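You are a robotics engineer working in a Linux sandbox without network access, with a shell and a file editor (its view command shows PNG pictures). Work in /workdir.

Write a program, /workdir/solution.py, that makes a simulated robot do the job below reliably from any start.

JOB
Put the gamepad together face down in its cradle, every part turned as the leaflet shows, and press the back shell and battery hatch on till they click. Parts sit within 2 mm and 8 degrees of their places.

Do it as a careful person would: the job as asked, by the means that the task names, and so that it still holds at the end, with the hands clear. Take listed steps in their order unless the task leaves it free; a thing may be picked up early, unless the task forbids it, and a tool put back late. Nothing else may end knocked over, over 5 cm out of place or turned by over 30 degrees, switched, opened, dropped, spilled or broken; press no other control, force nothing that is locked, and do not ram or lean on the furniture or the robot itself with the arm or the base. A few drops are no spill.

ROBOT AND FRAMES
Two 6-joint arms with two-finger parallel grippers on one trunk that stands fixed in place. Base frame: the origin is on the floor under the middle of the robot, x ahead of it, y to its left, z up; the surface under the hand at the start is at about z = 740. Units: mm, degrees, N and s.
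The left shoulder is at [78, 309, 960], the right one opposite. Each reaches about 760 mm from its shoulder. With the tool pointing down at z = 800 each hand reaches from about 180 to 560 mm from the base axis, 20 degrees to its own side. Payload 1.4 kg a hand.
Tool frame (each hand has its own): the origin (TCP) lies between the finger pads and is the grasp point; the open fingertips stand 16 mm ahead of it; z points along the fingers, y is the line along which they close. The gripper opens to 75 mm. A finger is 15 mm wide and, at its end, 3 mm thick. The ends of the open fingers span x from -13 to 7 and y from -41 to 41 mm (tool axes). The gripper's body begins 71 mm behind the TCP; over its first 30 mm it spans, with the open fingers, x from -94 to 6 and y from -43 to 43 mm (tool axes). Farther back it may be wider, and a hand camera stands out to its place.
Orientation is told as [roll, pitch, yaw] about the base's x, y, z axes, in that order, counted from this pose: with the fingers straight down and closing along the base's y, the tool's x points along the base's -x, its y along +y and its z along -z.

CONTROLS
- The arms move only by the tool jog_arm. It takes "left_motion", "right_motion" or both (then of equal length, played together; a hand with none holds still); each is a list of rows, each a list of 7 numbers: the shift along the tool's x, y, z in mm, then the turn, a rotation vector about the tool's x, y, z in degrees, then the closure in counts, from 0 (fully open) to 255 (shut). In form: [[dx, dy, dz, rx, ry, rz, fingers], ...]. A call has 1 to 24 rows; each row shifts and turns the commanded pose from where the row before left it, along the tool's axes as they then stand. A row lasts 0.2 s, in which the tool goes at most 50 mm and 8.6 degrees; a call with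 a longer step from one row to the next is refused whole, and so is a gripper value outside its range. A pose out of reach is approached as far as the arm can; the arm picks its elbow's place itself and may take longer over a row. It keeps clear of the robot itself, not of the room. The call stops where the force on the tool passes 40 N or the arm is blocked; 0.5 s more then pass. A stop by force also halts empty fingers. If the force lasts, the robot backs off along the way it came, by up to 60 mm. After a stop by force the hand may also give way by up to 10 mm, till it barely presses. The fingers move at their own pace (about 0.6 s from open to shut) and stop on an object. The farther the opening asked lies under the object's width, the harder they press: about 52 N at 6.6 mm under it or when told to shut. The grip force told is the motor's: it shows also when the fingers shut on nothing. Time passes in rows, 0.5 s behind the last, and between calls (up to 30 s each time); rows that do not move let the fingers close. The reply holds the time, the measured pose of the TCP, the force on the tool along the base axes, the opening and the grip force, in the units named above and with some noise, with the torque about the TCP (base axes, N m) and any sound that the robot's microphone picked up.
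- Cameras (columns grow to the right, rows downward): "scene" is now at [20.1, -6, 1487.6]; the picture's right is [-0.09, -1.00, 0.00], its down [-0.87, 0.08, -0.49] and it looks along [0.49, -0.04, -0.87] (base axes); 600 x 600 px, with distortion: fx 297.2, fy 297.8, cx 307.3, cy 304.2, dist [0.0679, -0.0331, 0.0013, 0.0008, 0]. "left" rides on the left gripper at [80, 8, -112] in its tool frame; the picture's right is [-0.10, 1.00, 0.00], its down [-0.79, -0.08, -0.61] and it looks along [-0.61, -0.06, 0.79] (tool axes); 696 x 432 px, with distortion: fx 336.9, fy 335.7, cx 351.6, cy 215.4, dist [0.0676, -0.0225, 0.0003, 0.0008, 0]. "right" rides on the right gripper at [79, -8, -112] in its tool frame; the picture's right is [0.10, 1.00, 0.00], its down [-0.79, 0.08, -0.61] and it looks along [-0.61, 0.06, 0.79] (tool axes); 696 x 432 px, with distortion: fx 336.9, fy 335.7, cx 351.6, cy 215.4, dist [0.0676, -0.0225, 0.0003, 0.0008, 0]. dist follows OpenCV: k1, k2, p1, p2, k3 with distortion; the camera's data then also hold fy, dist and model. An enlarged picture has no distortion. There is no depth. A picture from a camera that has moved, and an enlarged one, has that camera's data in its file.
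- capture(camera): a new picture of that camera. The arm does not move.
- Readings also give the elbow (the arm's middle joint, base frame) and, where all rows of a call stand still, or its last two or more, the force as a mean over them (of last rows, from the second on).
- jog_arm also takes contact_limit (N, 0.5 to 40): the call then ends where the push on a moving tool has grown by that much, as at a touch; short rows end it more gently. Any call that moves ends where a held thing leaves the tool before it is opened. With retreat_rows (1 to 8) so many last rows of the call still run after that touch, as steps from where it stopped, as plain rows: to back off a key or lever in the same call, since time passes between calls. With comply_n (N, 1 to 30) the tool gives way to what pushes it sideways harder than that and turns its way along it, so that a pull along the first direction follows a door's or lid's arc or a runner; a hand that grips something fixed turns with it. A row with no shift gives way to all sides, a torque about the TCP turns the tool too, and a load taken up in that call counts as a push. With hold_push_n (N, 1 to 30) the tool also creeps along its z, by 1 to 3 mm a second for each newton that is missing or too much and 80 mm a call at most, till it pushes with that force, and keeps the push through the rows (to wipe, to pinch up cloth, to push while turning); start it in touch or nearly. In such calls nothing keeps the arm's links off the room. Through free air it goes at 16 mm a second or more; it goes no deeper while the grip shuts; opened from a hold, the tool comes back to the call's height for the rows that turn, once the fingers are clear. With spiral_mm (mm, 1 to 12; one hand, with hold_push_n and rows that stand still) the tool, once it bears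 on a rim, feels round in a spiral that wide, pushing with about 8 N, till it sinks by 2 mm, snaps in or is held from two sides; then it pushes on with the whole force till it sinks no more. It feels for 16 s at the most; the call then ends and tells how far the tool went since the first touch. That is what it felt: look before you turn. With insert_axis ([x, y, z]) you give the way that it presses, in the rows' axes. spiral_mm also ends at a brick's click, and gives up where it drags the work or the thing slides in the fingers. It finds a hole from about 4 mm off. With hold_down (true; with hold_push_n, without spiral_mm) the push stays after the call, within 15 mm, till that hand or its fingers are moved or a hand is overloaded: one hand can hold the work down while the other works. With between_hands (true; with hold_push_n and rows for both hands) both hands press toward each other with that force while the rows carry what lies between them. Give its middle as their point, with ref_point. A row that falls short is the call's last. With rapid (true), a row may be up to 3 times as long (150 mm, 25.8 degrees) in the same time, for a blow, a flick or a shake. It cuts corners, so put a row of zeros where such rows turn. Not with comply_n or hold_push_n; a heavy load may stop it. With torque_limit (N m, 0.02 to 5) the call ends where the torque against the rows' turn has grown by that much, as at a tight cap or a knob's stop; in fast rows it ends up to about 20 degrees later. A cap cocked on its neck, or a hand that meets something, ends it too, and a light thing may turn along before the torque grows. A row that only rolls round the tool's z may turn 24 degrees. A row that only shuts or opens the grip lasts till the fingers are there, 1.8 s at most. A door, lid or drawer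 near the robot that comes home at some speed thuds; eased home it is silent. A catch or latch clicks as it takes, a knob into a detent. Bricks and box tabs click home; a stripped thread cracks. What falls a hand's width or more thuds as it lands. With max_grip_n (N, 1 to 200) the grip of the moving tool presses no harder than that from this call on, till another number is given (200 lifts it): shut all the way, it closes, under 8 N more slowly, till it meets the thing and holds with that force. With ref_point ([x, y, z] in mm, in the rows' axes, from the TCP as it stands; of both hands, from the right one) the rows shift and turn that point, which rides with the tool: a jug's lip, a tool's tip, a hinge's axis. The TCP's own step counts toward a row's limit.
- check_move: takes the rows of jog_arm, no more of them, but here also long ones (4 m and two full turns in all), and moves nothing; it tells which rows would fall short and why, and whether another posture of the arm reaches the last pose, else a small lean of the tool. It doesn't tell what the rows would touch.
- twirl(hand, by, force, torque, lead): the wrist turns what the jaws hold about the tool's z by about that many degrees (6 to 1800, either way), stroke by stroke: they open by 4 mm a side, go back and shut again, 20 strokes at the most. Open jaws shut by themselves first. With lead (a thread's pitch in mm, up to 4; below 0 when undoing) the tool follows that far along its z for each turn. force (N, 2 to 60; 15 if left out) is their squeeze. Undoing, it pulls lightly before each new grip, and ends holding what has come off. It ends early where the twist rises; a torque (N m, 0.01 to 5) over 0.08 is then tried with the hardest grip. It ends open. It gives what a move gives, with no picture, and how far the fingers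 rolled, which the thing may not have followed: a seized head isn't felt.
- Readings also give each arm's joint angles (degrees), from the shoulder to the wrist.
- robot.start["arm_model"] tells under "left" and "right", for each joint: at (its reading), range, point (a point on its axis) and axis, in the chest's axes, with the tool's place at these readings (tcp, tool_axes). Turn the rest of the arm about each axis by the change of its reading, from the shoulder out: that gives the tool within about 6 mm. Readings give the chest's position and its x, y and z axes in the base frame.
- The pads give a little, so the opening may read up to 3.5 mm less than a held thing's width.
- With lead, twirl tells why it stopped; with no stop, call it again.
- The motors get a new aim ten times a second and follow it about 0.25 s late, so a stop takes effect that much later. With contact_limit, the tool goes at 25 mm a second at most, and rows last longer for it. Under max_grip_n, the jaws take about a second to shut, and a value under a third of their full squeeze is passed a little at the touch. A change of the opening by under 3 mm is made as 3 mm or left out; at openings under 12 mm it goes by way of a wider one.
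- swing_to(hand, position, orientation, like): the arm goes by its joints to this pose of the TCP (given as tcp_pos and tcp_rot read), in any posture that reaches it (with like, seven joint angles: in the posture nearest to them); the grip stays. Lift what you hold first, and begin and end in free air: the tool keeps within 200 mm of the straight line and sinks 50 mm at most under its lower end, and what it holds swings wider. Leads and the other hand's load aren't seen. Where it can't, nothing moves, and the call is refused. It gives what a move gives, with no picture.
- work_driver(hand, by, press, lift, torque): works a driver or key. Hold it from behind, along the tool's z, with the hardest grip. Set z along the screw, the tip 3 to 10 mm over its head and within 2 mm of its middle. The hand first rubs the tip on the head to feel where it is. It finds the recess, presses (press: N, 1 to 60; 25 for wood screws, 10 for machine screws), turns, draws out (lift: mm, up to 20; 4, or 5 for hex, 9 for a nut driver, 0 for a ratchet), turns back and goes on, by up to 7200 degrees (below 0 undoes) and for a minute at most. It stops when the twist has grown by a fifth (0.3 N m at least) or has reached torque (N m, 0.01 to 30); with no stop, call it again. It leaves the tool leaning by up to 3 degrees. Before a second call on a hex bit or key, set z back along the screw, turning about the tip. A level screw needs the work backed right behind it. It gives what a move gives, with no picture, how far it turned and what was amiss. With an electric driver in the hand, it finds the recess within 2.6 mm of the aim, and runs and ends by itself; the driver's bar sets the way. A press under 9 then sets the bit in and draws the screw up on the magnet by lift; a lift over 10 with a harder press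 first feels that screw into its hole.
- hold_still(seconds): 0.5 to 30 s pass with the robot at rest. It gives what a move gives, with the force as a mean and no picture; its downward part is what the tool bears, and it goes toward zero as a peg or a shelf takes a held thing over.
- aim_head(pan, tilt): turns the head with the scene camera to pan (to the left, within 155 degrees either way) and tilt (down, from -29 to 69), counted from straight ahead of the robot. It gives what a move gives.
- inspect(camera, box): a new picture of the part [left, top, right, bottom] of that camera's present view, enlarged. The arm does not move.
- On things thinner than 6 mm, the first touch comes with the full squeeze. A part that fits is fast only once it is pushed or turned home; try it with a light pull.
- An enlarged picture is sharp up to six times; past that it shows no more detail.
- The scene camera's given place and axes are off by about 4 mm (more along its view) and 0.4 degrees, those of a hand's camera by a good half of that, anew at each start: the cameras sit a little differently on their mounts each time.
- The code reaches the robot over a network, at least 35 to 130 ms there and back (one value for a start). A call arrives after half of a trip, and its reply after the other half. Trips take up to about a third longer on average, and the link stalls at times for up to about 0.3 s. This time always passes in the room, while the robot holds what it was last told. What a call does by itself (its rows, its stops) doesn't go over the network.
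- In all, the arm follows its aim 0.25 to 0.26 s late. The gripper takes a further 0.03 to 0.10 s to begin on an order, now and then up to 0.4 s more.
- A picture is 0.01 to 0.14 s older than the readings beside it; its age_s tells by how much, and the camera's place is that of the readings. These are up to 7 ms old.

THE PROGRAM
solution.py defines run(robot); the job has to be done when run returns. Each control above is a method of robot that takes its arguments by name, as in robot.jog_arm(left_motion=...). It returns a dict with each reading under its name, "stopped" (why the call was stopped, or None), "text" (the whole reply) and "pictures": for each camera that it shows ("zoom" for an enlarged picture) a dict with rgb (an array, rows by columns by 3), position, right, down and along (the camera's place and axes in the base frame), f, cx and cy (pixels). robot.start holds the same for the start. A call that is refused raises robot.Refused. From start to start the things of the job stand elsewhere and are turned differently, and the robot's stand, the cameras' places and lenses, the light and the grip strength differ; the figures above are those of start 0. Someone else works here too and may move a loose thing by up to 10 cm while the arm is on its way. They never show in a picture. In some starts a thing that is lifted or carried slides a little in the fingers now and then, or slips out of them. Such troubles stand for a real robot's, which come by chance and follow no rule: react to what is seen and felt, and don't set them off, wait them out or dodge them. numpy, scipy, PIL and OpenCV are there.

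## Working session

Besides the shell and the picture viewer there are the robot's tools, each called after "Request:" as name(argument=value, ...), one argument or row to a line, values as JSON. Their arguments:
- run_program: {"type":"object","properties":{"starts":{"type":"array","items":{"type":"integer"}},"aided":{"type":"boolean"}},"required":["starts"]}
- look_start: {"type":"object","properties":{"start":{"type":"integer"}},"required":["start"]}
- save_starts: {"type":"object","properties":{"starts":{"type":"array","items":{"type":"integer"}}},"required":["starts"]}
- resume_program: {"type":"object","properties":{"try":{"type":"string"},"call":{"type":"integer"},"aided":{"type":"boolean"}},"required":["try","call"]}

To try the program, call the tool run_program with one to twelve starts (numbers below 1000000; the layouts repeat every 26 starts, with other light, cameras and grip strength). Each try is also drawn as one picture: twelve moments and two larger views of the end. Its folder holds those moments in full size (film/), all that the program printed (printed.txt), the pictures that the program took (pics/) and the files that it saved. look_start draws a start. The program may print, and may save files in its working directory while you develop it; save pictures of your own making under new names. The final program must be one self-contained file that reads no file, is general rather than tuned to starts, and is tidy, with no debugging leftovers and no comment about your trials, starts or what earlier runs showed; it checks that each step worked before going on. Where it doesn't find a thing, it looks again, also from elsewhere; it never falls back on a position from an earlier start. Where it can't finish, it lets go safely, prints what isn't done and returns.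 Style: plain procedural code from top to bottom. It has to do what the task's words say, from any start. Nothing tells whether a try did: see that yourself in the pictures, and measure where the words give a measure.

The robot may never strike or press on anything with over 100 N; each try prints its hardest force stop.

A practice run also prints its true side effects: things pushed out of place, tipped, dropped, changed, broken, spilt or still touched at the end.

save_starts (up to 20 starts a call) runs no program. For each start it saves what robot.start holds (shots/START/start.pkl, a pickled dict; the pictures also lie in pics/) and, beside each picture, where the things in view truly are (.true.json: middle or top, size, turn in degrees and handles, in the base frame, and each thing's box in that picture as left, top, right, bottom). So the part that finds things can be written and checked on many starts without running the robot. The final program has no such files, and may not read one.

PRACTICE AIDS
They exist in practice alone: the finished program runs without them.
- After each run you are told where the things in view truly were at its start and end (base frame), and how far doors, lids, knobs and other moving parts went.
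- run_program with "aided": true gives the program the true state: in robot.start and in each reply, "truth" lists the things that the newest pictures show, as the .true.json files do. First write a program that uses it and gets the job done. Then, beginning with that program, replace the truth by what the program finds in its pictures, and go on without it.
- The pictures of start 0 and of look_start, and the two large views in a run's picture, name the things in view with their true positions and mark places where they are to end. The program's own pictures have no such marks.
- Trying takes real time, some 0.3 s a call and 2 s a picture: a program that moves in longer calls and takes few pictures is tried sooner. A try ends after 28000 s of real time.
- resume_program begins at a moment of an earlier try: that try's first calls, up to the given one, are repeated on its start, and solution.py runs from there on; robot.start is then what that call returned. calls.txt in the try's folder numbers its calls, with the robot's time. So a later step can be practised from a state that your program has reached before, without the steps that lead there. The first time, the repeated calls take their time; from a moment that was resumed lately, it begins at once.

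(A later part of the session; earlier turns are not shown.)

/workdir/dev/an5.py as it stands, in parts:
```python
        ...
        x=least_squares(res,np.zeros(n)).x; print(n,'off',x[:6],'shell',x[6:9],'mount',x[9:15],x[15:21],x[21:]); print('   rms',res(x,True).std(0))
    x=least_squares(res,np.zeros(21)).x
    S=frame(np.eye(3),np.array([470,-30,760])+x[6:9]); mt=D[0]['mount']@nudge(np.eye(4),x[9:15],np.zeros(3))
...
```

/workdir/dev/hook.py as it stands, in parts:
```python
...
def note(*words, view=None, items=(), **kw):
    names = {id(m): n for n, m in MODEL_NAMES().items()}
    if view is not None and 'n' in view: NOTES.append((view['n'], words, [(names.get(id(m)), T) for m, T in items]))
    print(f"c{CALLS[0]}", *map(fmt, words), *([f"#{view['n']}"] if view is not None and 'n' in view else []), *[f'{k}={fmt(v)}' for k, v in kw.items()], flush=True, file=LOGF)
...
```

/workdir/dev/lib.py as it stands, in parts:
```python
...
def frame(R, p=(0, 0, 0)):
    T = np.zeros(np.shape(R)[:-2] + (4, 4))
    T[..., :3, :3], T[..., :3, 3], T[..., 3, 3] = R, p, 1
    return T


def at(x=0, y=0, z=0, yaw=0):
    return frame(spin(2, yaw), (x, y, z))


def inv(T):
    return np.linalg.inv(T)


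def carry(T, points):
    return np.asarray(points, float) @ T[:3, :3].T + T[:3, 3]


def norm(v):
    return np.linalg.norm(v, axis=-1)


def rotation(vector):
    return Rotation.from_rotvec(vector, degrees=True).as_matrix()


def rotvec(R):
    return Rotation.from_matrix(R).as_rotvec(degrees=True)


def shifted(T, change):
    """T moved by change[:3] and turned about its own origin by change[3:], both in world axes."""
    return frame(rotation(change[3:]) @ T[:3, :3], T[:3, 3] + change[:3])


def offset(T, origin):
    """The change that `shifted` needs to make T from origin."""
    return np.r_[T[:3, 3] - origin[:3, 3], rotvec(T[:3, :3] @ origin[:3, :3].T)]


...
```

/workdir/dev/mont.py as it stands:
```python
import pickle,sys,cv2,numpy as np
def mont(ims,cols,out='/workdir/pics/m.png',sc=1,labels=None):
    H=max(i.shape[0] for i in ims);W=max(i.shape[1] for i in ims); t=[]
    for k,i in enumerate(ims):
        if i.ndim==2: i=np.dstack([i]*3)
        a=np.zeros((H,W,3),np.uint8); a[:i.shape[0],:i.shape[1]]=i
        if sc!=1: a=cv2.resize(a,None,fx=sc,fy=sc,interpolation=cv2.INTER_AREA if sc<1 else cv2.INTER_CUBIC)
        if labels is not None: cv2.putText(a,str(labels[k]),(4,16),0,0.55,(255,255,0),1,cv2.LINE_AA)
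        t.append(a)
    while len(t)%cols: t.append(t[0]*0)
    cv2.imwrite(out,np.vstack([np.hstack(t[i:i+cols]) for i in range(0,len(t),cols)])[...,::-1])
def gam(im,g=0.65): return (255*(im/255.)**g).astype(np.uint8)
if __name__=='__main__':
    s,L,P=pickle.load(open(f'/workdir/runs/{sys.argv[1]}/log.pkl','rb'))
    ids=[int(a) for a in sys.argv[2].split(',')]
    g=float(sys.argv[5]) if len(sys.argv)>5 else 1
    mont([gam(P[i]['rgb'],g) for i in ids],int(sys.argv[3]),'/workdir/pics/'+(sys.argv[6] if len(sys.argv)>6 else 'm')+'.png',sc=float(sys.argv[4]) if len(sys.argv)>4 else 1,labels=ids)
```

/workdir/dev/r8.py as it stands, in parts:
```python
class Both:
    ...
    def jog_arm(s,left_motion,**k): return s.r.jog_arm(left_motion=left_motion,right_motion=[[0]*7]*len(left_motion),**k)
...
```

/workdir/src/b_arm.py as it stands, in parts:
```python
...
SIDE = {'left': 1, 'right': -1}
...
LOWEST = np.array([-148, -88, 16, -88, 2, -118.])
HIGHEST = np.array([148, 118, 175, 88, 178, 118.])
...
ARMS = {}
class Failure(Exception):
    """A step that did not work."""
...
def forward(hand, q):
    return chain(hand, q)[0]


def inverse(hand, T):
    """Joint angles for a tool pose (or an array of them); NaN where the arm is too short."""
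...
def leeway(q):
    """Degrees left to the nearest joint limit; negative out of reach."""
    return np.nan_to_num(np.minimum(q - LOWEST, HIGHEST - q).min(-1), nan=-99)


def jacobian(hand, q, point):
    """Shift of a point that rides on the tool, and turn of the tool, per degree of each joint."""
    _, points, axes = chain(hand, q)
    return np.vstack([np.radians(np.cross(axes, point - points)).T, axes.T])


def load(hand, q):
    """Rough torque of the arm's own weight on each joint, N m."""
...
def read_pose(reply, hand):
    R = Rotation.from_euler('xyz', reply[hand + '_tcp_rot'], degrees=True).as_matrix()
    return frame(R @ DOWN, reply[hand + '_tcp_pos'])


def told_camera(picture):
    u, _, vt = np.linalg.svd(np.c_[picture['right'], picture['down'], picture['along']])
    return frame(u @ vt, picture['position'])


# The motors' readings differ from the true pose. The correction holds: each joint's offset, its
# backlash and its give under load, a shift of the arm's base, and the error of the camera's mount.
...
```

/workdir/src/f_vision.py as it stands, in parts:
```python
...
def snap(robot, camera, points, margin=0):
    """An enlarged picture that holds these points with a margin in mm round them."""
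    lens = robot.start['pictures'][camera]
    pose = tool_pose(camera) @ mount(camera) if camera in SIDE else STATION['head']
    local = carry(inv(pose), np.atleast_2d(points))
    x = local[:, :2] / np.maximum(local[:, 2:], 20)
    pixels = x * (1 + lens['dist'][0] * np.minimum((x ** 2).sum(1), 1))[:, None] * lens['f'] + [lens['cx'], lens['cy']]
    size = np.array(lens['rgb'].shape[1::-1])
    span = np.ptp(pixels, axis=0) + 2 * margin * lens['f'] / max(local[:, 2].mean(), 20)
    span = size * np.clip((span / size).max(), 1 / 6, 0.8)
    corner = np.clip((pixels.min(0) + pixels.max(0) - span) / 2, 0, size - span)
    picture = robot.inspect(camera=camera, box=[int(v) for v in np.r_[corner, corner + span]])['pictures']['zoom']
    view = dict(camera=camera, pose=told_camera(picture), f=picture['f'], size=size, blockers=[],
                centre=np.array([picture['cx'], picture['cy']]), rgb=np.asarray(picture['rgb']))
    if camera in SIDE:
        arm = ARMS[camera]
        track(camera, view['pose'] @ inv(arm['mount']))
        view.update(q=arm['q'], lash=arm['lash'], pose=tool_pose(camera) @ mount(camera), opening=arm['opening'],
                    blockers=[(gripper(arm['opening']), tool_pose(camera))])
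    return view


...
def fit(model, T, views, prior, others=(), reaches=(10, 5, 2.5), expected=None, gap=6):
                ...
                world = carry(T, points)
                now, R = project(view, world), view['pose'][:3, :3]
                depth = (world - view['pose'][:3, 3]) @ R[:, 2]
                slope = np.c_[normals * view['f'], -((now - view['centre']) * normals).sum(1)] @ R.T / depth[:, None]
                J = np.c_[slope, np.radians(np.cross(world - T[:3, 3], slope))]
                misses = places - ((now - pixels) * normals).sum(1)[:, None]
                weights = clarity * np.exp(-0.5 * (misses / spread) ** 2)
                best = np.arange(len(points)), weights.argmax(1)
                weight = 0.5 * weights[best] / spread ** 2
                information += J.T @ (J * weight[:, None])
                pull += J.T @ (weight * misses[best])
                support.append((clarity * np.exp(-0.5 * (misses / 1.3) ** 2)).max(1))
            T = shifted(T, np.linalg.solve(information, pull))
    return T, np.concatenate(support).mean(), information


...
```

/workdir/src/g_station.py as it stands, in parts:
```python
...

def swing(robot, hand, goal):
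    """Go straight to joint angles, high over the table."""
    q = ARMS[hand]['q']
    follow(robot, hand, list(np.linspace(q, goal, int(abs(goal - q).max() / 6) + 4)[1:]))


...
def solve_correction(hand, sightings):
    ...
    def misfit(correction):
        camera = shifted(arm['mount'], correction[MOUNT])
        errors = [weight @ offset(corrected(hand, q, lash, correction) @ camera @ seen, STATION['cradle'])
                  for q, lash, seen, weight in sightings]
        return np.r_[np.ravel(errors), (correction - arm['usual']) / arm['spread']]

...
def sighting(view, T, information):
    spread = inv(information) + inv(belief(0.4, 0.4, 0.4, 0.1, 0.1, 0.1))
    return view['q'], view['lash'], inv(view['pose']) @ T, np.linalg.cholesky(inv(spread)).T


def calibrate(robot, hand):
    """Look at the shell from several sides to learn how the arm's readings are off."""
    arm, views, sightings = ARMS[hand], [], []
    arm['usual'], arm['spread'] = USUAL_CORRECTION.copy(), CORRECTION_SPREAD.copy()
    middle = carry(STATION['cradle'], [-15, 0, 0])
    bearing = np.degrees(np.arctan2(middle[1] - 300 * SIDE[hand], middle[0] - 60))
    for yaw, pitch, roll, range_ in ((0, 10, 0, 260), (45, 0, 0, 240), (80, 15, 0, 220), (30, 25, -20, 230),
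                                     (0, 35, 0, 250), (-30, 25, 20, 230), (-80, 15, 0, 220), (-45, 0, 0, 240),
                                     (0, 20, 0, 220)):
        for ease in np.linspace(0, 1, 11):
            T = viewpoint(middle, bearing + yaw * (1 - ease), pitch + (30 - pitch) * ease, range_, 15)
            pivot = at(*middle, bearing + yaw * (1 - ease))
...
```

```bash
cd /workdir; cat src/l_handle.py dev/r1.py dev/hook.py dev/off.py
```

```text
# ---------------------------------------------------------------- looking at parts with a hand's camera

def surroundings(part=None):
    """The models and poses of everything that may hide a part."""
    bodies = [(FIXTURES, STATION['cradle']), (SHELL, STATION['shell'])]
    bodies += [(other['kind']['model'], STATION['shell'] @ other['pose']) for other in PLACED]
    return bodies + [(other['kind']['model'], other['pose']) for other in LOOSE if other is not part]


def forget(part):
    LOOSE[:] = [other for other in LOOSE if other is not part]


def lookout(part, turn):
    """A hand, and a pose for it that gives its camera a steep view of a part."""
    point, radius = part['pose'][:3, 3], part['kind']['model']['radius']
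    heights, options = widened(obstacle_map(part), 15) + 8, []
    for hand, pitch, farther in itertools.product(SIDE, range(-5, 50, 5), (0, 25, 50)):
        bearing = np.degrees(np.arctan2(point[1] - 300 * SIDE[hand], point[0] - 60))
        for share in (1, 0.5, 0):
            T = viewpoint(point, bearing + turn * share, pitch, 180 + 1.2 * radius + farther, 15 + radius / 14)
            q = joints_for(hand, T)
            if leeway(q) > 8:
                at_work = abs(PARKED[hand] - ARMS[hand]['q']).max() > 5
                cost = pitch + farther / 3 + abs(turn) * (1 - share) - 12 * at_work - SIDE[hand] * point[1] / 15
                options.append((-cost - 3 * max(clearance(hand, T, heights)[0], 0), (hand, T)))
    if not options:
        raise Failure(f'the {part["name"]} is out of reach')
    return ranked(options)[0][1]


def examine(robot, hand, part, doubt, any_way_up=True):
    """Find a loose part, up to `doubt` mm from where it is thought to be. Tells whether it is there."""
    kind, point = part['kind'], part['pose'][:3, 3]
    view = snap(robot, hand, point, kind['model']['radius'] + doubt)
    poses = [part['pose']] + [lying(kind, R, view, point) for R in kind['lies'] if any_way_up]
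    score, T = recognise(kind, view, poses, doubt, 3, surroundings(part))
    note('examine', part['name'], view=view, items=[(kind['model'], T)], score=score, off=offset(T, part['pose']), T=T, up=T[2, :3])
    if score > 0.3:
        part['pose'] = T
    return score > 0.3


def find(robot, name, seat):
    """A loose part of this kind, seen from close by."""
    for _ in range(6):
        parts = [part for part in LOOSE if part['name'] == name]
        if parts:
            part = min(parts, key=lambda p: norm(p['pose'][:3, 3] - seat[:3, 3]) - 1000 * p.get('handled', 0))
            for turn in (0, 45):
                hand, T = lookout(part, turn)
                visit(robot, hand, T, part)
                if ARMS[hand]['opening'] < 70:
                    set_fingers(robot, hand, 75)
                if examine(robot, hand, part, 14):
                    return part
            MISTAKEN.append((name, part['pose'][:3, 3]))
        survey(robot, {step for step, _ in STEPS[len(PLACED):]})
    raise Failure(f'no {name} was found')


def locate_held(view, hand, others=()):
    """Measure how the held part sits in the fingers. Gives the score of the match."""
    part, T = ARMS[hand]['held'], tool_pose(hand)
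    kind, expected = part['kind'], T @ part['in_hand']
    factor = reduction(kind['model'], pixels_per_mm(view, expected[:3, 3]))
    small, pinch = reduced(view, factor), at(*carry(T, PINCH))
    prior = belief(1.5, 0.6, 1.5, 2, 5, 2, axes=T[:3, :3])
    turned = [pinch @ frame(rotation(angle * T[:3, 1])) @ inv(pinch) @ expected for angle in (0, -10, 10, -22, 22)]
    starts = [expected] + [slide(kind['model'], P, small, 6, others)[0] for P in turned]
    results = ranked(judge(kind, P, small, prior, others) for P in starts)
    results = [judge(kind, P, view, prior, others, (2 * factor + 1, factor + 2, 2.5)) for _, P in results[:2]]
    results.append(judge(kind, expected, view, prior, others, (2 * factor + 1, factor + 2, 2.5)))
    score, P = ranked((score - 0.005 * norm(offset(P, expected)[:3]), P) for score, P in results)[0]
    note('held', view=view, items=[(kind['model'], P)], score=score, off=offset(inv(T) @ P, part['in_hand']), at=(inv(T) @ P)[:3, 3])
    if score > 0.22:
        part['in_hand'] = inv(T) @ P
    return score


def locate_base(view, doubt, others):
    """Refine the pose of the front shell, on the back shell once that is on."""
    model, local, hiding = SHELL, at(), [(part['kind']['model'], STATION['shell'] @ part['pose']) for part in PLACED]
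    for k, part in enumerate(PLACED):
        if part['name'] == 'back shell':
            model, local, hiding = part['kind']['model'], part['pose'], hiding[k + 1:]
    expected = T = STATION['shell'] @ local
    prior, others = belief(doubt, doubt, doubt, 0.25, 0.25, 0.3), hiding + others
    scale = pixels_per_mm(view, T[:3, 3])
    if doubt > 1:
        T, _ = slide(model, T, view, 2.5 * doubt, others, max(1, round(scale / 3)))
    T, support, _ = fit(model, T, [view], prior, others, (max(0.8 * scale, 4), 4, 2.5), expected)
    note('base', view=view, items=[(model, T)], support=support, off=offset(T, expected), total=offset(T @ inv(local), STATION['cradle']))
    if support > 0.25:
        STATION['shell'] = T @ inv(local)


# ---------------------------------------------------------------- picking and placing

def pick(robot, part, seat):
    """Grip a part and lift it. Gives the hand, and whether the grasp suits the seat."""
    kind = part['kind']
    for look in range(4):
        hand, grasp, width, direct = plan(part, seat)
        change = offset(raised(grasp, HOVER), tool_pose(hand))
        if look and norm(change[:3]) < 10 and norm(change[3:]) < 17:
            break
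        visit(robot, hand, raised(grasp, HOVER), part)
        set_fingers(robot, hand, 75)
        if not examine(robot, hand, part, 7, False):
            raise Failure(f'the {part["name"]} is not where it was')
    else:
        raise Failure(f'no grasp of the {part["name"]} was settled on')
    arm, weights = ARMS[hand], np.array([1, 1, 0.7, 0.1, 0.1, 0.1])
    set_fingers(robot, hand, gap_for(width, 6))
    glide(robot, hand, [raised(grasp, 22), raised(grasp, 15)], 8)
    settle(robot, hand, raised(grasp, 14), PINCH, weights * [1, 1, 0.3, 1, 1, 1], 0.7)
    glide(robot, hand, [raised(grasp, 4), grasp], 4, learn=False)
    settle(robot, hand, grasp, PINCH, weights, 0.9)
    view = snap(robot, hand, part['pose'][:3, 3], kind['model']['radius'] + 5)
    note('before closing', view=view, items=[(kind['model'], part['pose'])])
    in_hand = inv(tool_pose(hand)) @ part['pose']
    in_hand[1, 3] = (inv(grasp) @ part['pose'])[1, 3]
    set_fingers(robot, hand, 0, max_grip_n=kind['force'])
    note('closed', arm['opening'], width, force=arm['reply'][hand + '_grip_force'])
    part.update(in_hand=in_hand, width=width, handled=1)
    if not width - 4.5 < arm['opening'] < width + 2.5:
        let_go(robot, hand, part)
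        raise Failure(f'the fingers did not close on the {part["name"]}')
    forget(part)
    arm['held'] = part
    rise(robot, hand, HOVER)
    check_held(robot, hand)
    return hand, direct


def check_held(robot, hand):
    part = ARMS[hand]['held']
    view = snap(robot, hand, (tool_pose(hand) @ part['in_hand'])[:3, 3], part['kind']['model']['radius'] + 5)
    if ARMS[hand]['opening'] < part['width'] - 5 or locate_held(view, hand) < 0.15:
        raise Failure(f'the {part["name"]} is not in the fingers')


def let_go(robot, hand, part):
    """Open the fingers just enough, and take them straight up."""
    arm = ARMS[hand]
    if arm['held']:
        part['pose'], arm['held'] = tool_pose(hand) @ part['in_hand'], None
        LOOSE.append(part)
    set_fingers(robot, hand, gap_for(max(part['width'], arm['opening']), 3.5), rows=2)
    rise(robot, hand, HOVER)
    set_fingers(robot, hand, 75)


def put_down(robot, hand, seat):
    """Lay the held part on the mat so that it can be gripped better."""
    part = ARMS[hand]['held']
    poses, rests, _ = stopovers(part, seat)
    cost, pose, lift = best_place(hand, poses, rests.clip(0, 100), (-10, -5, 0, 5, 10), 3)
    if np.isinf(cost):
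        raise Failure(f'there is no place to put the {part["name"]} down')
    lift = max(lift, MAT + 0.3 - carry(pose, part['kind']['skin'])[:, 2].min())
    note('put down', cost=cost, pose=pose, lift=lift)
    visit(robot, hand, raised(pose, lift + 15) @ inv(part['in_hand']))
    check_held(robot, hand)
    lift = max(lift, 0)
    glide(robot, hand, [raised(pose, lift + k) @ inv(part['in_hand']) for k in (4, 0)], 5, learn=False)
    let_go(robot, hand, part)


def observe(robot, hand, seat, doubt):
    """Measure the held part and the shell in one picture. Gives how far the part is from its place."""
    part = ARMS[hand]['held']
    model, T = part['kind']['model'], tool_pose(hand) @ part['in_hand']
    view = snap(robot, hand, [T[:3, 3], (STATION['shell'] @ seat)[:3, 3]], max(model['radius'] + 6, 22))
    locate_base(view, doubt, [(model, T)])
    if ARMS[hand]['opening'] < part['width'] - 5 or locate_held(view, hand, surroundings()[1:]) < 0.15:
        raise Failure(f'the {part["name"]} is not in the fingers')
    error = offset(tool_pose(hand) @ part['in_hand'], STATION['shell'] @ seat)
    note('observed', error)
    return error


def insert(robot, hand, seat):
    """Lower the held part into its place, given in the shell's frame, and let it go."""
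    part = ARMS[hand]['held']
    kind = part['kind']
    cost, pose, lift = best_place(hand, (STATION['shell'] @ seat)[None], 0, (0,), kind['drop'] + 2)
    note('insert', part['name'], cost=cost, lift=lift)
    if np.isinf(cost):
        return False
    seat, lever = inv(STATION['shell']) @ pose, np.radians(kind['lever'])
    weights = np.array([1, 1, 0.3, 0.1 + lever / 3, 0.1 + lever / 3, 0.02 + lever])
    tip = np.array([0, 0, kind['skin'][:, 2].min()])

    def goal(height):
        return raised(STATION['shell'] @ seat, height) @ inv(part['in_hand'])

    def steer(height, tolerance):
        settle(robot, hand, goal(height), carry(part['in_hand'], inv(seat)[:3, :3] @ tip), weights, tolerance)

    visit(robot, hand, goal(kind['entry'] + 12))
    observe(robot, hand, seat, 2)
    for _ in range(3):
        glide(robot, hand, [goal(kind['entry'] + 8), goal(kind['entry'] + 3.5)], 4)
        observe(robot, hand, seat, 0.5)
        steer(kind['entry'] + 1.5, 0.4)
        observe(robot, hand, seat, 0.4)
        steer(kind['entry'] + 1, 0.45)
        glide(robot, hand, [goal(lift)], 2, learn=False)
        error = observe(robot, hand, seat, 0.4)
        if error[2] < max(lift + 1.5, kind['entry'] - 2.5):
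            break
        rise(robot, hand, 8)
    else:
        return False
    let_go(robot, hand, part)
    return True


def check_seat(robot, hand, part, seat):
    kind = part['kind']
    view = snap(robot, hand, (STATION['shell'] @ seat)[:3, 3], max(kind['model']['radius'] + 8, 22))
    locate_base(view, 1.1, [(kind['model'], STATION['shell'] @ seat)])
    places = STATION['shell'] @ seat @ kind['symmetries']
    place = min(places, key=lambda P: norm(offset(P, part['pose'])[3:]))
    score, T = recognise(kind, view, [place, raised(place, 4)], 5, 1, surroundings(part))
    note('SEAT', part['name'], view=view, items=[(kind['model'], T)], score=score, off=offset(T, place))
    return True


def fit_part(robot, name, seat):
    for _ in range(5):
        STATION['shell'] = STATION['cradle']
        part = find(robot, name, STATION['shell'] @ seat)
        hand, direct = pick(robot, part, STATION['shell'] @ seat)
        if direct and insert(robot, hand, seat):
            if check_seat(robot, hand, part, seat):
                forget(part)
                PLACED.append(dict(part, pose=seat))
                return
        else:
            put_down(robot, hand, STATION['shell'] @ seat)
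    raise Failure(f'the {name} could not be fitted')


def run(robot):
    start_arms(robot)
    for hand in SIDE: swing(robot, hand, PARKED[hand])
    note('shell', find_shell(robot), STATION['cradle'])
    for hand in SIDE:
        calibrate(robot, hand)
        swing(robot, hand, PARKED[hand])
    survey(robot, KINDS)
    for name, seat in STEPS[:8]:
        note('STEP', name)
        try: fit_part(robot, name, seat)
        except Failure as why:
            note('FAILED', why); print('FAILED', name, why)
            for hand in SIDE:
                if ARMS[hand]['held']: return
            PLACED.append(dict(name=name, kind=KINDS[name], pose=seat))
    for hand in SIDE: park(robot, hand)
    note('final', view=snap(robot, 'scene', STATION['cradle'][:3, 3], 90))
# ---- development hook
import pickle, time, traceback
np.set_printoptions(precision=2, suppress=True, linewidth=220)
LOGF = open('notes.txt', 'w'); VIEWS = []; T0 = time.time(); NOTES = []; CALLS = [0]
def plain(view):
    v = {k: view[k] for k in ('camera', 'pose', 'f', 'size', 'centre', 'q', 'lash', 'opening', 'n', 'tool', 'call') if k in view}
    return v
def fmt(v):
    if isinstance(v, np.ndarray) and v.shape == (4, 4): return fmt(np.r_[v[:3, 3], rotvec(v[:3, :3])])
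    if isinstance(v, np.ndarray): return '[' + ' '.join(f'{x:.2f}'.rstrip('0').rstrip('.') for x in v.ravel()) + ']'
    if isinstance(v, (float, np.floating)): return f'{v:.2f}'
    return str(v)
def note(*words, view=None, items=(), **kw):
    names = {id(m): n for n, m in MODEL_NAMES().items()}
    if view is not None and 'n' in view: NOTES.append((view['n'], words, [(names.get(id(m)), T) for m, T in items]))
    print(f"c{CALLS[0]}", *map(fmt, words), *([f"#{view['n']}"] if view is not None and 'n' in view else []), *[f'{k}={fmt(v)}' for k, v in kw.items()], flush=True, file=LOGF)
def MODEL_NAMES():
    out = {'shell': SHELL, 'holes': SHELL_HOLES}
    for n, k in globals().get('KINDS', {}).items(): out[n] = k['model']
    return out
_snap = snap
def snap(robot, camera, *a, **kw):
    view = _snap(robot, camera, *a, **kw); view['n'] = len(VIEWS); view['call'] = CALLS[0]
    if camera in SIDE: view['tool'] = tool_pose(camera)
    VIEWS.append(plain(view)); return view
MOVES = []
_command = command
def command(robot, hand, aims, **kw):
    q0, a0 = ARMS[hand]['q'].copy(), inverse(hand, ARMS[hand]['aim'])
    ok = _command(robot, hand, aims, **kw); r = ARMS[hand]['reply']
    MOVES.append(dict(call=CALLS[0], hand=hand, q0=q0, a0=a0, aims=np.array(aims), q=ARMS[hand]['q'].copy(), lash=ARMS[hand]['lash'].copy(), force=r[hand + '_force'], moment=r[hand + '_moment'], joints=r[hand + '_joint angles'], t=r['t'], aim=ARMS[hand]['aim'].copy(), pose=read_pose(r, hand), opening=r[hand + '_grip_width'], tag=TAG[0]))
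    return ok
TAG = ['']
class Counted:
    def __init__(self, robot): self._r = robot; self.start = robot.start; self.Refused = robot.Refused; self.truth = []; self.log = []
    def __getattr__(self, name):
        def call(**kw):
            r = getattr(self._r, name)(**kw); CALLS[0] += 1
            if 'truth' in r: self.truth.append((CALLS[0], r['truth']))
            if r.get('stopped') or 'out of reach' in r.get('text', ''): note('STOPPED', r['stopped'], [l for l in r['text'].split('\n') if not l.startswith(('left_', 'right_', 'chest', 'head', 't:')) and 'allow a turn' not in l])
            elif name != 'inspect':
                extra = [l for l in r['text'].split('\n') if not l.startswith(('left_', 'right_', 'chest', 'head', 't:')) and 'allow a turn' not in l]
                if extra: note('TEXT', extra)
            return r
        return call
_run = run
def run(robot):
    robot = Counted(robot)
    try: _run(robot)
    except Exception: traceback.print_exc(file=__import__('sys').stdout)
    finally:
        print('real', round(time.time() - T0), 'cpu', round(time.process_time()))
        pickle.dump(dict(moves=MOVES, views=VIEWS, notes=NOTES, truth=robot.truth, arms={h: {k: v for k, v in a.items() if k not in ('reply', 'held')} for h, a in ARMS.items()},
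                         station={k: v for k, v in STATION.items() if isinstance(v, np.ndarray) and v.size < 100}), open('log.pkl', 'wb'))
import os; os.environ['OMP_NUM_THREADS']=os.environ['OPENBLAS_NUM_THREADS']='1'
import lib, pickle, glob, json, sys, time
from lib import *
from mont import mont, gam
np.set_printoptions(precision=2,suppress=True,linewidth=220)
for f in glob.glob('/workdir/pics/m*.png'): os.remove(f) if time.time()-os.path.getmtime(f)>45 else 0
def rundir(run): return run if run.startswith('/') else glob.glob(f'/workdir/runs/{run}*')[0]
class Log:
    def __init__(s,run):
        s.dir=rundir(run); s.d=pickle.load(open(s.dir+'/log.pkl','rb')); s.views=s.d['views']; s.notes=s.d['notes']; s.files=sorted(glob.glob(s.dir+'/pics/*_zoom.png'),key=lambda f:int(os.path.basename(f).split('_')[0]))
    def __getitem__(s,n):
        v=dict(s.views[n]); v['rgb']=cv2.imread(s.files[n])[...,::-1].copy()
        v['blockers']=[(gripper(v['opening']),v['tool'])] if 'tool' in v else []
        return v
    def items(s,n):
        M={'shell':SHELL,'holes':SHELL_HOLES,**{k:v['model'] for k,v in getattr(lib,'KINDS',{}).items()}}
        return [(M[name],T) for m,w,its in s.notes if m==n for name,T in its if name in M]
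    def restore(s):
        for h,a in s.d['arms'].items(): ARMS[h]=dict(a,held=None)
        STATION.update(s.d['station'])
def draw(view,items,g=0.7,others=(),im=None):
    im=gam(view['rgb'],g) if im is None else im; cols=[(255,0,0),(0,255,255),(255,255,0),(255,0,255)]
    for k,(M,T) in enumerate(items):
        P,D=edge_points(M,T,view,others,gap=4,most=1200)
        if len(P):
            for u,v in project(view,carry(T,P)): cv2.circle(im,(int(round(u*16)),int(round(v*16))),8,cols[k%4],-1,cv2.LINE_AA,4)
    return im
def p6(T): return np.r_[T[:3,3],rotvec(T[:3,:3])]
def ortho(view,T,z,xr,yr,s=5,g=0.6,grid=10):
    """x up, y left"""
    xs=np.arange(xr[1],xr[0],-1/s); ys=np.arange(yr[1],yr[0],-1/s); Y,X=np.meshgrid(ys,xs)
    uv=project(view,carry(T,np.c_[X.ravel(),Y.ravel(),np.full(X.size,z)])).reshape(*X.shape,2).astype(np.float32)
    im=gam(cv2.remap(view['rgb'],uv,None,cv2.INTER_CUBIC),g)
    for x in range(int(np.ceil(xr[0]/grid))*grid,xr[1],grid):
        for y in range(int(np.ceil(yr[0]/grid))*grid,yr[1],grid):
            cv2.drawMarker(im,(int((yr[1]-y)*s),int((xr[1]-x)*s)),(255,0,0) if x and y else (0,255,255),cv2.MARKER_CROSS,5)
    return im
if __name__=='__main__':
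    L=Log(sys.argv[1]); ids=[]
    for a in sys.argv[2].split(','): ids+=list(range(int(a.split('-')[0]),int(a.split('-')[-1])+1))
    cols=int(sys.argv[3]) if len(sys.argv)>3 else 3; sc=float(sys.argv[4]) if len(sys.argv)>4 else 0.66
    mont([draw(L[i],L.items(i) if len(sys.argv)<=5 else []) for i in ids],cols,sc=sc,labels=ids)
```

View /workdir/start0/pics/000_scene.png

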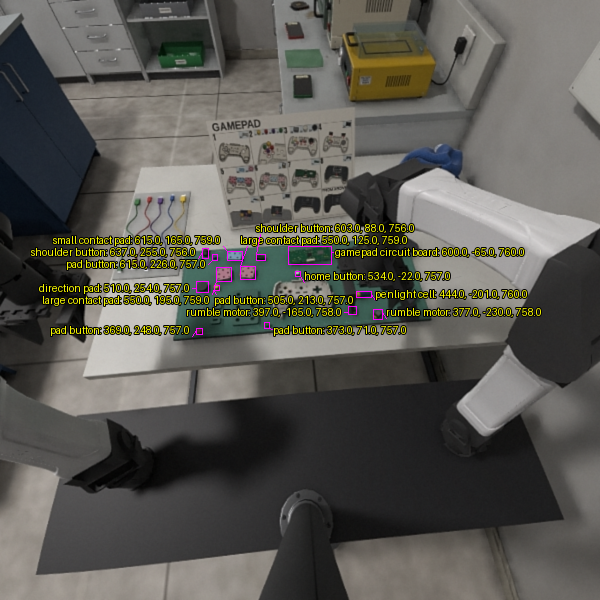

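```bash
cd /workdir; cp -r src /tmp/src_old; python3 - <<'EOF'
import re
s=open('src/b_arm.py').read()
i=s.index("# The motors' readings differ")
s=s[:i]+'''# The motors' readings differ from the true pose. The correction holds: each joint's offset and its
# give under load, a shift of the arm's base, and the error of the camera's mount.
OFFSET, GIVE, BASE, MOUNT = slice(0, 6), slice(6, 12), slice(12, 15), slice(15, 21)
CORRECTION_SPREAD = np.r_[np.full(6, 2.5), 0.01, 0.03, 0.03, 0.3, 0.3, 0.1, 6, 6, 2, 2.5, 2.5, 2.5, 0.25, 0.25, 0.25]
BACKLASH = np.array([0.2, 0, 0, 0, 0.08, 0.08])
SHOULDER = np.eye(6)[1]


def start_arms(robot):
    for hand in SIDE:
        T = read_pose(robot.start, hand)
        ARMS[hand] = dict(aim=T, q=inverse(hand, T), motors=inverse(hand, T), trim=np.tile(-0.4 * SHOULDER, (2, 1)),
                          closure=0, opening=robot.start[hand + '_grip_width'], held=None, correction=np.zeros(21),
                          mount=inv(T) @ told_camera(robot.start['pictures'][hand]))


def track(hand, T):
    """Take over a reading of the motors. The joints trail them by their backlash."""
    arm, motors = ARMS[hand], inverse(hand, T)
    if not np.isnan(motors).any():
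        arm.update(motors=motors, q=np.clip(arm['q'], motors - BACKLASH, motors + BACKLASH))


def corrected(hand, q, correction):
    return at(*correction[BASE]) @ forward(hand, q + correction[OFFSET] + correction[GIVE] * load(hand, q))


def tool_pose(hand):
    return corrected(hand, ARMS[hand]['q'], ARMS[hand]['correction'])


def mount(hand):
    return shifted(ARMS[hand]['mount'], ARMS[hand]['correction'][MOUNT])


def joints_for(hand, T):
    """Joint angles that bring the tool truly to T (or to an array of poses), but for the load."""
    correction = ARMS[hand]['correction']
    return inverse(hand, at(*-correction[BASE]) @ T) - correction[OFFSET]


def exact_joints(hand, T):
    q = joints_for(hand, T)
    if leeway(q) < 0:
        raise Failure('a pose is out of reach')
    return q - ARMS[hand]['correction'][GIVE] * load(hand, q)


def command(robot, hand, aims, **options):
    """Send joint commands as rows, rounded as the robot rounds them. Tells whether all of them ran."""
    arm = ARMS[hand]
    for first in range(0, len(aims), 24):
        rows = []
        for q in aims[first:first + 24]:
            step = inv(arm['aim']) @ forward(hand, np.clip(q, LOWEST, HIGHEST))
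            shift, turn = step[:3, 3].round(1), rotvec(step[:3, :3]).round(2)
            arm['aim'] = arm['aim'] @ frame(rotation(turn), shift)
            rows.append([*shift.tolist(), *turn.tolist(), arm['closure']])
        reply = arm['reply'] = robot.jog_arm(**{hand + '_motion': rows}, **options)
        track(hand, read_pose(reply, hand))
        arm['opening'] = reply[hand + '_grip_width']
        if reply['stopped'] or 'out of reach' in reply['text']:
            arm['aim'] = read_pose(reply, hand)
            return False
    return True


def in_rows(hand, aims):
    """Fill in commands so that no step is longer than a row may be."""
    rows = []
    for last, q in zip(aims, aims[1:]):
        change = offset(forward(hand, q), forward(hand, last))
        count = int(max(norm(change[:3]) / 47, norm(change[3:]) / 8.1)) + 1
        rows += list(np.linspace(last, q, count + 1)[1:])
    return rows


def lead(hand, q, way):
    """How far each joint's command must be ahead of it to move it that way (+1 or -1)."""
    friction = np.array([0.3, 0.42, 0.6, 0.4, 0.62, 0.5]) + [0, 0.09, 0, 0.15, 0, 0] * abs(load(hand, q))
    return way * (friction + BACKLASH) + np.where(way > 0, *ARMS[hand]['trim'])


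def follow(robot, hand, path, learn=False):
    """Go through a list of joint angles and end gently. A joint that moves is led by its friction; one
    that does not is commanded to the middle of its friction, so that it stays put."""
    arm = ARMS[hand]
    before = reached = turned = arm['q']
    aims, aim, way = [inverse(hand, arm['aim'])], arm['motors'] + arm['trim'].mean(0), np.zeros(6)
    for q in path:
        step = q - reached
        moved = (abs(step) > 0.05) | (way * step > 0)
        turned = np.where(moved & (way * step < 0), reached, turned)
        way, reached = np.where(moved, np.sign(step), way), np.where(moved, q, reached)
        ahead = np.maximum(way * (q + lead(hand, q, way)), way * aims[-1] + 0.7 * abs(step))
        aim = np.where(moved, way * ahead, aim)
        aims.append(aim)
    aims[-1:] = [aims[-2] + (aim - aims[-2]) * share for share in (0.5, 0.85, 1, 1)]
    arm['q'] = turned
    if not command(robot, hand, in_rows(hand, aims)):
        raise Failure('the arm was stopped')
    if learn:
        miss = np.clip(path[-1] - arm['q'], -0.5, 0.5) * (way * (arm['q'] - (turned if path[1:] else before)) > 0.6)
        arm['trim'] += 0.15 * miss * [way > 0, way < 0]


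def glide(robot, hand, goals, pace, learn=False):
    """Move the tool in straight lines through poses, `pace` mm a row."""
    path, T = [], tool_pose(hand)
    for goal in goals:
        change = offset(goal, T)
        count = int(max(norm(change[:3]) / pace, norm(change[3:]) / 5)) + 1
        path += [exact_joints(hand, shifted(T, change * k / count)) for k in range(1, count + 1)]
        T = goal
    follow(robot, hand, path, learn)


def fine_step(hand, goal, local, weights):
    """The joint steps that take a point on the tool to its place at a goal close by. They use the
    shoulder and as few other joints as will do, since each joint that starts to slip adds scatter."""
    arm, T = ARMS[hand], tool_pose(hand)
    point, correction = carry(T, local), arm['correction']
    J = jacobian(hand, arm['q'] + correction[OFFSET], point - correction[BASE]) * weights[:, None]
    wish = np.r_[carry(goal, local) - point, offset(goal, T)[3:]] * weights
    scatter = 0.03 + (J ** 2).sum(0) * np.array([0.15, 0, 0.11, 0.08, 0.08, 0.1]) ** 2
    options = []
    for used in itertools.product((0, 1), (1,), *[(0, 1)] * 4):
        K = J * used
        steps = np.linalg.solve(K.T @ K + 0.01 * np.eye(6), K.T @ wish)
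        options.append((((wish - K @ steps) ** 2).sum() + scatter @ used + 0.01 * steps @ steps, steps))
    note('  step', wish / weights, left=np.sqrt(options[0][0]), steps=min(options, key=lambda option: option[0])[1])
    return min(options, key=lambda option: option[0])[1]


def line_up(robot, hand, goal, local, weights, tries=5):
    """Nudge the arm till its shoulder alone can finish a small move. Gives the shoulder's step for that."""
    steps = fine_step(hand, goal, local, weights)
    while tries and abs(steps * (1 - SHOULDER)).max() > 0.05:
        follow(robot, hand, [ARMS[hand]['q'] + steps * (1 - SHOULDER)])
        steps, tries = fine_step(hand, goal, local, weights), tries - 1
    return steps[1]


def dip(robot, hand, angle):
    """Move by the shoulder alone, which keeps the tool on an exact arc."""
    count = int(abs(angle) / 0.3) + 2
    follow(robot, hand, [ARMS[hand]['q'] + SHOULDER * max(angle * k / count, 0.06) for k in range(count + 1)])


def set_fingers(robot, hand, opening, rows=1, **options):
    ARMS[hand]['closure'] = int(np.clip(round(255 * (1 - opening / 75)), 0, 255))
    command(robot, hand, [inverse(hand, ARMS[hand]['aim'])] * rows, **options)


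'''
open('src/b_arm.py','w').write(s)

s=open('src/f_vision.py').read()
s=s.replace("view.update(q=arm['q'], lash=arm['lash'], pose=","view.update(q=arm['q'], pose=")
s=s.replace("weight = 0.5 * weights[best] / spread ** 2","weight = weights[best] / (2 * spread ** 2 + (0.5 * view['f'] / depth) ** 2)")
open('src/f_vision.py','w').write(s)

s=open('src/g_station.py').read()
s=s.replace("""    q = ARMS[hand]['q']
    follow(robot, hand, list(np.linspace(q, goal, int(abs(goal - q).max() / 6) + 4)[1:]))
""","""    q = ARMS[hand]['q']
    follow(robot, hand, list(q + (goal - q) * easing(abs(goal - q).max() / 5.2)) + [goal], learn=True)
""")
s=s.replace("def swing(robot","""def easing(rows):
    \"\"\"Shares of a way that begins and ends slowly, without its two ends.\"\"\"
    share = np.linspace(0, 1, int(rows) + 4)[1:-1, None]
    return share ** 2 * (3 - 2 * share)


def swing(robot""")
s=s.replace("corrected(hand, q, lash, correction)","corrected(hand, q, correction)").replace("for q, lash, seen, weight","for q, seen, weight")
s=s.replace("view['q'], view['lash'], ","view['q'], ").replace("USUAL_CORRECTION.copy()","np.zeros(21)")
open('src/g_station.py','w').write(s)
s=open('dev/hook.py').read()
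s=s.replace("lash=ARMS[hand]['lash'].copy(), ","motors=ARMS[hand]['motors'].copy(), ")
open('dev/hook.py','w').write(s)
EOF
grep -n "lash" src/*.py; cat dev/ts.py | head -60; sed -n 1,60p runs/015*/notes.txt | cut -c1-200
```

```text
src/b_arm.py:106:    """Take over a reading of the motors. The joints trail them by their backlash."""
from off import *
import lib
SH=[(0,0),(-100,0),(-100,100),(0,0),(0,-50),(-100,100),(-50,50),(0,0),(-100,150),(0,150),(50,50),(0,0),(-50,100)]
def mosaic(V,point):
    """virtual 6x picture about a point, from the tiles"""
    v=dict(V[0]); v={k:x for k,x in v.items() if k in('camera','pose','f','size','centre','blockers')}
    c=project(v,point)[0]; v['centre']=v['centre']-(c-300).round(); im=np.zeros((600,600,3),np.uint8)
    for t in V:
        d=v['centre']-t['centre']*v['f']/t['f']; k=v['f']/t['f']; A=np.float32([[k,0,d[0]],[0,k,d[1]]])
        m=cv2.warpAffine(np.ones((600,600),np.uint8),A,(600,600),flags=cv2.INTER_NEAREST); m=cv2.erode(m,np.ones((3,3)))>0
        im[m]=cv2.warpAffine(t['rgb'],A,(600,600),flags=cv2.INTER_CUBIC)[m]
    v['rgb']=im; return v
def one(s,verbose=False):
    L=Log(f'014_start{s}'); L.restore(); STATION['shell']=STATION['cradle']; balance(L[0]); map_station(); V=[L[i] for i in range(2,10)]; it=iter(V); LOOSE.clear()
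    lib.snap=lambda r,c,p,m=0: next(it) if m==0 else mosaic(V,p); lib.park=lambda *a:0; C=[]
    lib.note=lambda *w,**k: C.append((w[1],k['score'],k['T'],k['colour'],k['view']))
    t=time.time(); survey(None,list(KINDS)); t=time.time()-t
    return L,V,C,list(LOOSE),t
def crop(view,M,T,r=None):
    c=project(view,T[:3,3])[0]; r=int(M['radius']*pixels_per_mm(view,T[:3,3])*1.5)+4; k=120/(2*r)
    v=dict(view,f=view['f']*k,centre=(view['centre']-c)*k+60,size=np.array([120,120]))
    v['rgb']=cv2.warpAffine(view['rgb'],np.float32([[k,0,60-c[0]*k],[0,k,60-c[1]*k]]),(120,120),flags=cv2.INTER_CUBIC)
    return draw(v,[(M,T)],0.7)
def job(s):
    L,V,C,parts,t=one(s); truth={}; pickle.dump([(p['name'],p['pose'],p['score']) for p in parts],open(f'/tmp/survey{s}.pkl','wb'))
    for c,ts in L.d['truth']:
        for x in ts: truth[x['name'],tuple(x['centre'])]=x
    off=STATION['cradle'][:3,3]-[473.5+SH[s][0],-30+SH[s][1],760]; out=[]; bad=[]; cols={}
    for p in parts:
        pos=p['pose'][:3,3]-off; x=min(truth.values(),key=lambda x:norm(pos-x['centre'])); d=norm(pos-x['centre']); tilt=np.degrees(np.arccos(p['pose'][2,2].clip(-1,1)))
        v=[c[4] for c in C if c[2] is p['pose']][0]
        flag=(d>9 or (p['name'].split()[-1] not in x['name']) or (abs(tilt-x['tilt'])>12 and p['name']!='cell' and not (p['name'][:5]=='shoul' and tilt>168))) and p['name'] not in('back shell','hatch') and not (p['name']=='cell' and d>30 and abs(p['pose'][2,1])<0.3)
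        if flag or p['score']<0.45: out.append(f"{p['name']} sc{p['score']:.2f} d{d:.0f} t{tilt:.0f}/{x['tilt']}"); im=crop(v,p['kind']['model'],p['pose']); cv2.putText(im,f"{s} {p['name'][:6]}",(2,10),0,0.4,(255,255,0)); bad.append(im)
        k=p['kind']; T=p['pose']; up=(k['normals']@T[2,:3]>0.6); up[up]=in_sight(k['model'],T,v,k['skin'][up],())
        for n,c in COLOURS.items():
            m=up&(k['tints']==c).all(1)
            if m.sum()>2 and not flag: cols.setdefault(n,[]).append(np.median(sample(smooth(v),project(v,carry(T,k['skin'][m])))[:,0]*STATION['gain','scene'],0))
    rej=[f'{c[0][:6]}{c[1]:.2f}' for c in C if not any(c[2] is p['pose'] for p in parts) and c[1]>0.38]
    return f'{s}: n={len(parts)} cands={len(C)} {t:.0f}s | '+'; '.join(out)+' | rej '+' '.join(rej),bad,cols
if __name__=='__main__':
    from multiprocessing import Pool
    R=Pool(2).map(job,[int(a) for a in sys.argv[1].split(',')] if len(sys.argv)>1 else [0,2,3,4,5,6,7,8,9,10,11,12])
    for r in R: print(r[0])
    if '-c' in sys.argv:
        for n in COLOURS:
            a=np.array(sum((r[2].get(n,[]) for r in R),[]))
            if len(a): d=np.log(a+12); print(n,np.median(a,0).round(),(d-d.mean(1)[:,None]).std(0),d.mean(1).std().round(2),end='; ')
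    B=sum((r[1] for r in R),[])
    if B: mont(B[:66],11)
c4 shell 0.56 [369.18 69.71 760 -0 0 -0.69]
c8 mount left #2 support=0.76 T=[-1.41 1.15 -1.12 0.03 -0.17 0.08]
c9 calibration left #3 support=0.62 off=[3.16 -18.34 5.85 -2.59 -2.76 -0.93]
c11 calibration left #4 support=0.60 off=[-1.42 -0.28 -1.53 -0.68 0.5 -0.14]
c13 calibration left #5 support=0.62 off=[0.54 -1.96 0.88 -0.28 0.02 -0.16]
c15 calibration left #6 support=0.63 off=[1.09 0.3 2.14 0.25 -0.67 0.06]
c17 calibration left #7 support=0.62 off=[-0.35 0.27 -0.33 0.19 -0.14 -0.03]
c19 calibration left #8 support=0.64 off=[0.22 0.04 0.06 -0.08 -0.18 -0.12]
c21 calibration left #9 support=0.63 off=[-1.78 0.33 -1.83 -0.32 0.38 -0.14]
c23 calibration left #10 support=0.62 off=[-0.54 -0.06 -0.12 -0.13 0.06 -0.15]
c25 calibration left #11 support=0.66 off=[0.91 0.91 0.58 0.01 -0.08 0.33]
c25 again left #3 support=0.61 off=[-0.03 0.13 -0.12 0.22 -0.02 0.16]
c25 again left #4 support=0.61 off=[-0.16 -0.16 -0.06 -0.01 0.2 -0]
c25 again left #5 support=0.62 off=[0.04 -1.2 0.81 -0.16 0.03 -0.09]
c25 again left #6 support=0.63 off=[0.17 -0.06 0.36 -0.01 0.06 0.05]
c25 again left #7 support=0.62 off=[-0.22 -0.15 -0.18 0.08 -0.01 0.01]
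c25 again left #8 support=0.64 off=[0.33 0.26 -0.15 0.02 -0.12 -0.04]
c25 again left #9 support=0.62 off=[-0.59 0.14 -1.15 -0.17 0.12 -0.1]
c25 again left #10 support=0.62 off=[-0.46 -0.11 -0.16 -0.09 0.01 -0.14]
c25 again left #11 support=0.66 off=[0.77 0.78 0.44 -0 -0.04 0.28]
c25 calibrated left correction=[-0.57 -0.24 1.16 3.23 -0.75 -1.5 0.13 0.07 0.05 0.08 0.17 0.1 0 -0.01 -0.01 0.17 0.06 0 18.08 1.25 0.14 0.85 -1.18 0.84 -0.07 -0.04 -0.24] rms=[0.94 1.19 1.17 0.79 0.63
c30 mount right #12 support=0.80 T=[-1.04 -0.47 -1.16 -0.03 -0.17 -0.08]
c31 calibration right #13 support=0.59 off=[-0.4 5.81 1.12 2.76 2.14 -1.07]
c33 calibration right #14 support=0.65 off=[-2.62 1.91 -0.84 -0.45 -1.27 0.83]
c35 calibration right #15 support=0.67 off=[2.88 1.67 0.43 -0.16 -0.91 0.14]
c37 calibration right #16 support=0.64 off=[-0.75 0.64 1.07 0.42 -0.43 -0.19]
c39 calibration right #17 support=0.63 off=[-0.92 0.06 -1.43 0.16 0.39 -0.1]
c41 calibration right #18 support=0.65 off=[-1.6 0.72 -1.15 0.01 0.17 0]
c43 calibration right #19 support=0.71 off=[-0.89 0.73 0.25 -0.12 -0.21 0.24]
c45 calibration right #20 support=0.58 off=[-0.55 -0.59 -0.88 -0.68 1.48 -0.1]
c47 calibration right #21 support=0.66 off=[-0.3 0.62 0.18 0.11 -0.07 0.13]
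c47 again right #13 support=0.63 off=[1.44 -1.38 -0.83 0.05 -0.07 -0.19]
c47 again right #14 support=0.65 off=[-0.83 -0 -0.21 -0.08 0.27 0.31]
c47 again right #15 support=0.67 off=[1.18 0.41 0.65 -0.02 -0.05 0.14]
c47 again right #16 support=0.64 off=[-0.25 0.07 0.47 0.01 -0.13 -0.01]
c47 again right #17 support=0.63 off=[0.1 -0.3 -0.22 0.03 0.04 -0.13]
c47 again right #18 support=0.65 off=[-0.43 0.4 -0.53 0.03 -0.01 -0.04]
c47 again right #19 support=0.70 off=[0.12 0.31 0.28 0.04 -0.12 0.08]
c47 again right #20 support=0.68 off=[-0.5 -0.45 -0.33 -0.04 0.01 0.15]
c47 again right #21 support=0.66 off=[-0.19 0.3 -0.01 0.07 -0.05 0.07]
c47 calibrated right correction=[-0.35 0.14 0.69 0.87 2.02 -1.39 0.22 0.06 0 0.03 0.22 0.16 -0 -0 -0 0.04 0.05 0 -2.08 7.1 2.71 0.16 0.75 0.93 -0.11 -0.1 -0.03] rms=[1.69 1.23 1.01 0.35 0.53 1.14]
c57 candidate back shell #30 score=0.63 T=[383.04 -254.29 750.74 -1.06 0.75 128.64] colour=0.95
c58 candidate circuit board #31 score=0.73 T=[494.34 34.49 758.85 -0.07 0.63 3.39] colour=0.73
c58 candidate hatch #28 score=0.48 T=[564.69 -29.72 759.59 -1.92 -0.98 -4.11] colour=0.79
c58 candidate large pad #26 score=0.83 T=[447.29 222.86 759.74 0.6 0.7 77.52] colour=0.88
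c58 candidate large pad #26 score=0.78 T=[448.03 292.16 759.68 -0.01 0.74 7.53] colour=0.88
c58 candidate small pad #26 score=0.82 T=[511.56 261.73 759.77 -0.45 0.84 -8.7] colour=0.90
c58 candidate cell #24 score=0.67 T=[346.13 -110 759.3 0.44 -0.26 3.6] colour=0.82
c58 candidate cell #24 score=0.69 T=[386.32 -79.18 759.77 -5.98 -12.08 -3.22] colour=0.86
c58 candidate direction pad #26 score=0.63 T=[394.42 335.54 757.24 -0.32 1.13 -1.26] colour=0.80
c58 candidate shoulder button #27 score=0.61 T=[437.53 26.61 756.51 -0.54 -0.08 169.36] colour=0.73
c58 candidate shoulder button #28 score=0.32 T=[460.81 -144.62 756.08 -81.61 58.82 81.36] colour=0.58
c58 candidate shoulder button #24 score=0.37 T=[264.03 -144.06 759.2 -81.51 64.64 52.79] colour=0.52
c58 candidate shoulder button #27 score=0.65 T=[491.28 201.89 756.69 0.04 1.44 171.4] colour=0.79
c58 candidate motor #24 score=0.61 T=[269.45 -145.47 758.07 0.69 0.06 94.52] colour=0.86
c58 candidate motor #28 score=0.69 T=[462.16 -146.91 758.04 -0.85 -0.07 -165.57] colour=0.84
c58 candidate menu button #22 score=0.69 T=[312.51 350.31 756.14 0.13 1.09 140.96] colour=0.86
c58 candidate menu button #26 score=0.68 T=[455.68 347.66 756.14 -0.78 0.05 21.92] colour=0.84
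c58 candidate yellow button #27 score=0.70 T=[426.84 121.28 757.08 -0.48 0.21 7.06] colour=0.83
c58 candidate green button #22 score=0.54 T=[243.41 245.8 747.07 -0.26 0.26 3.5] colour=0.61
```

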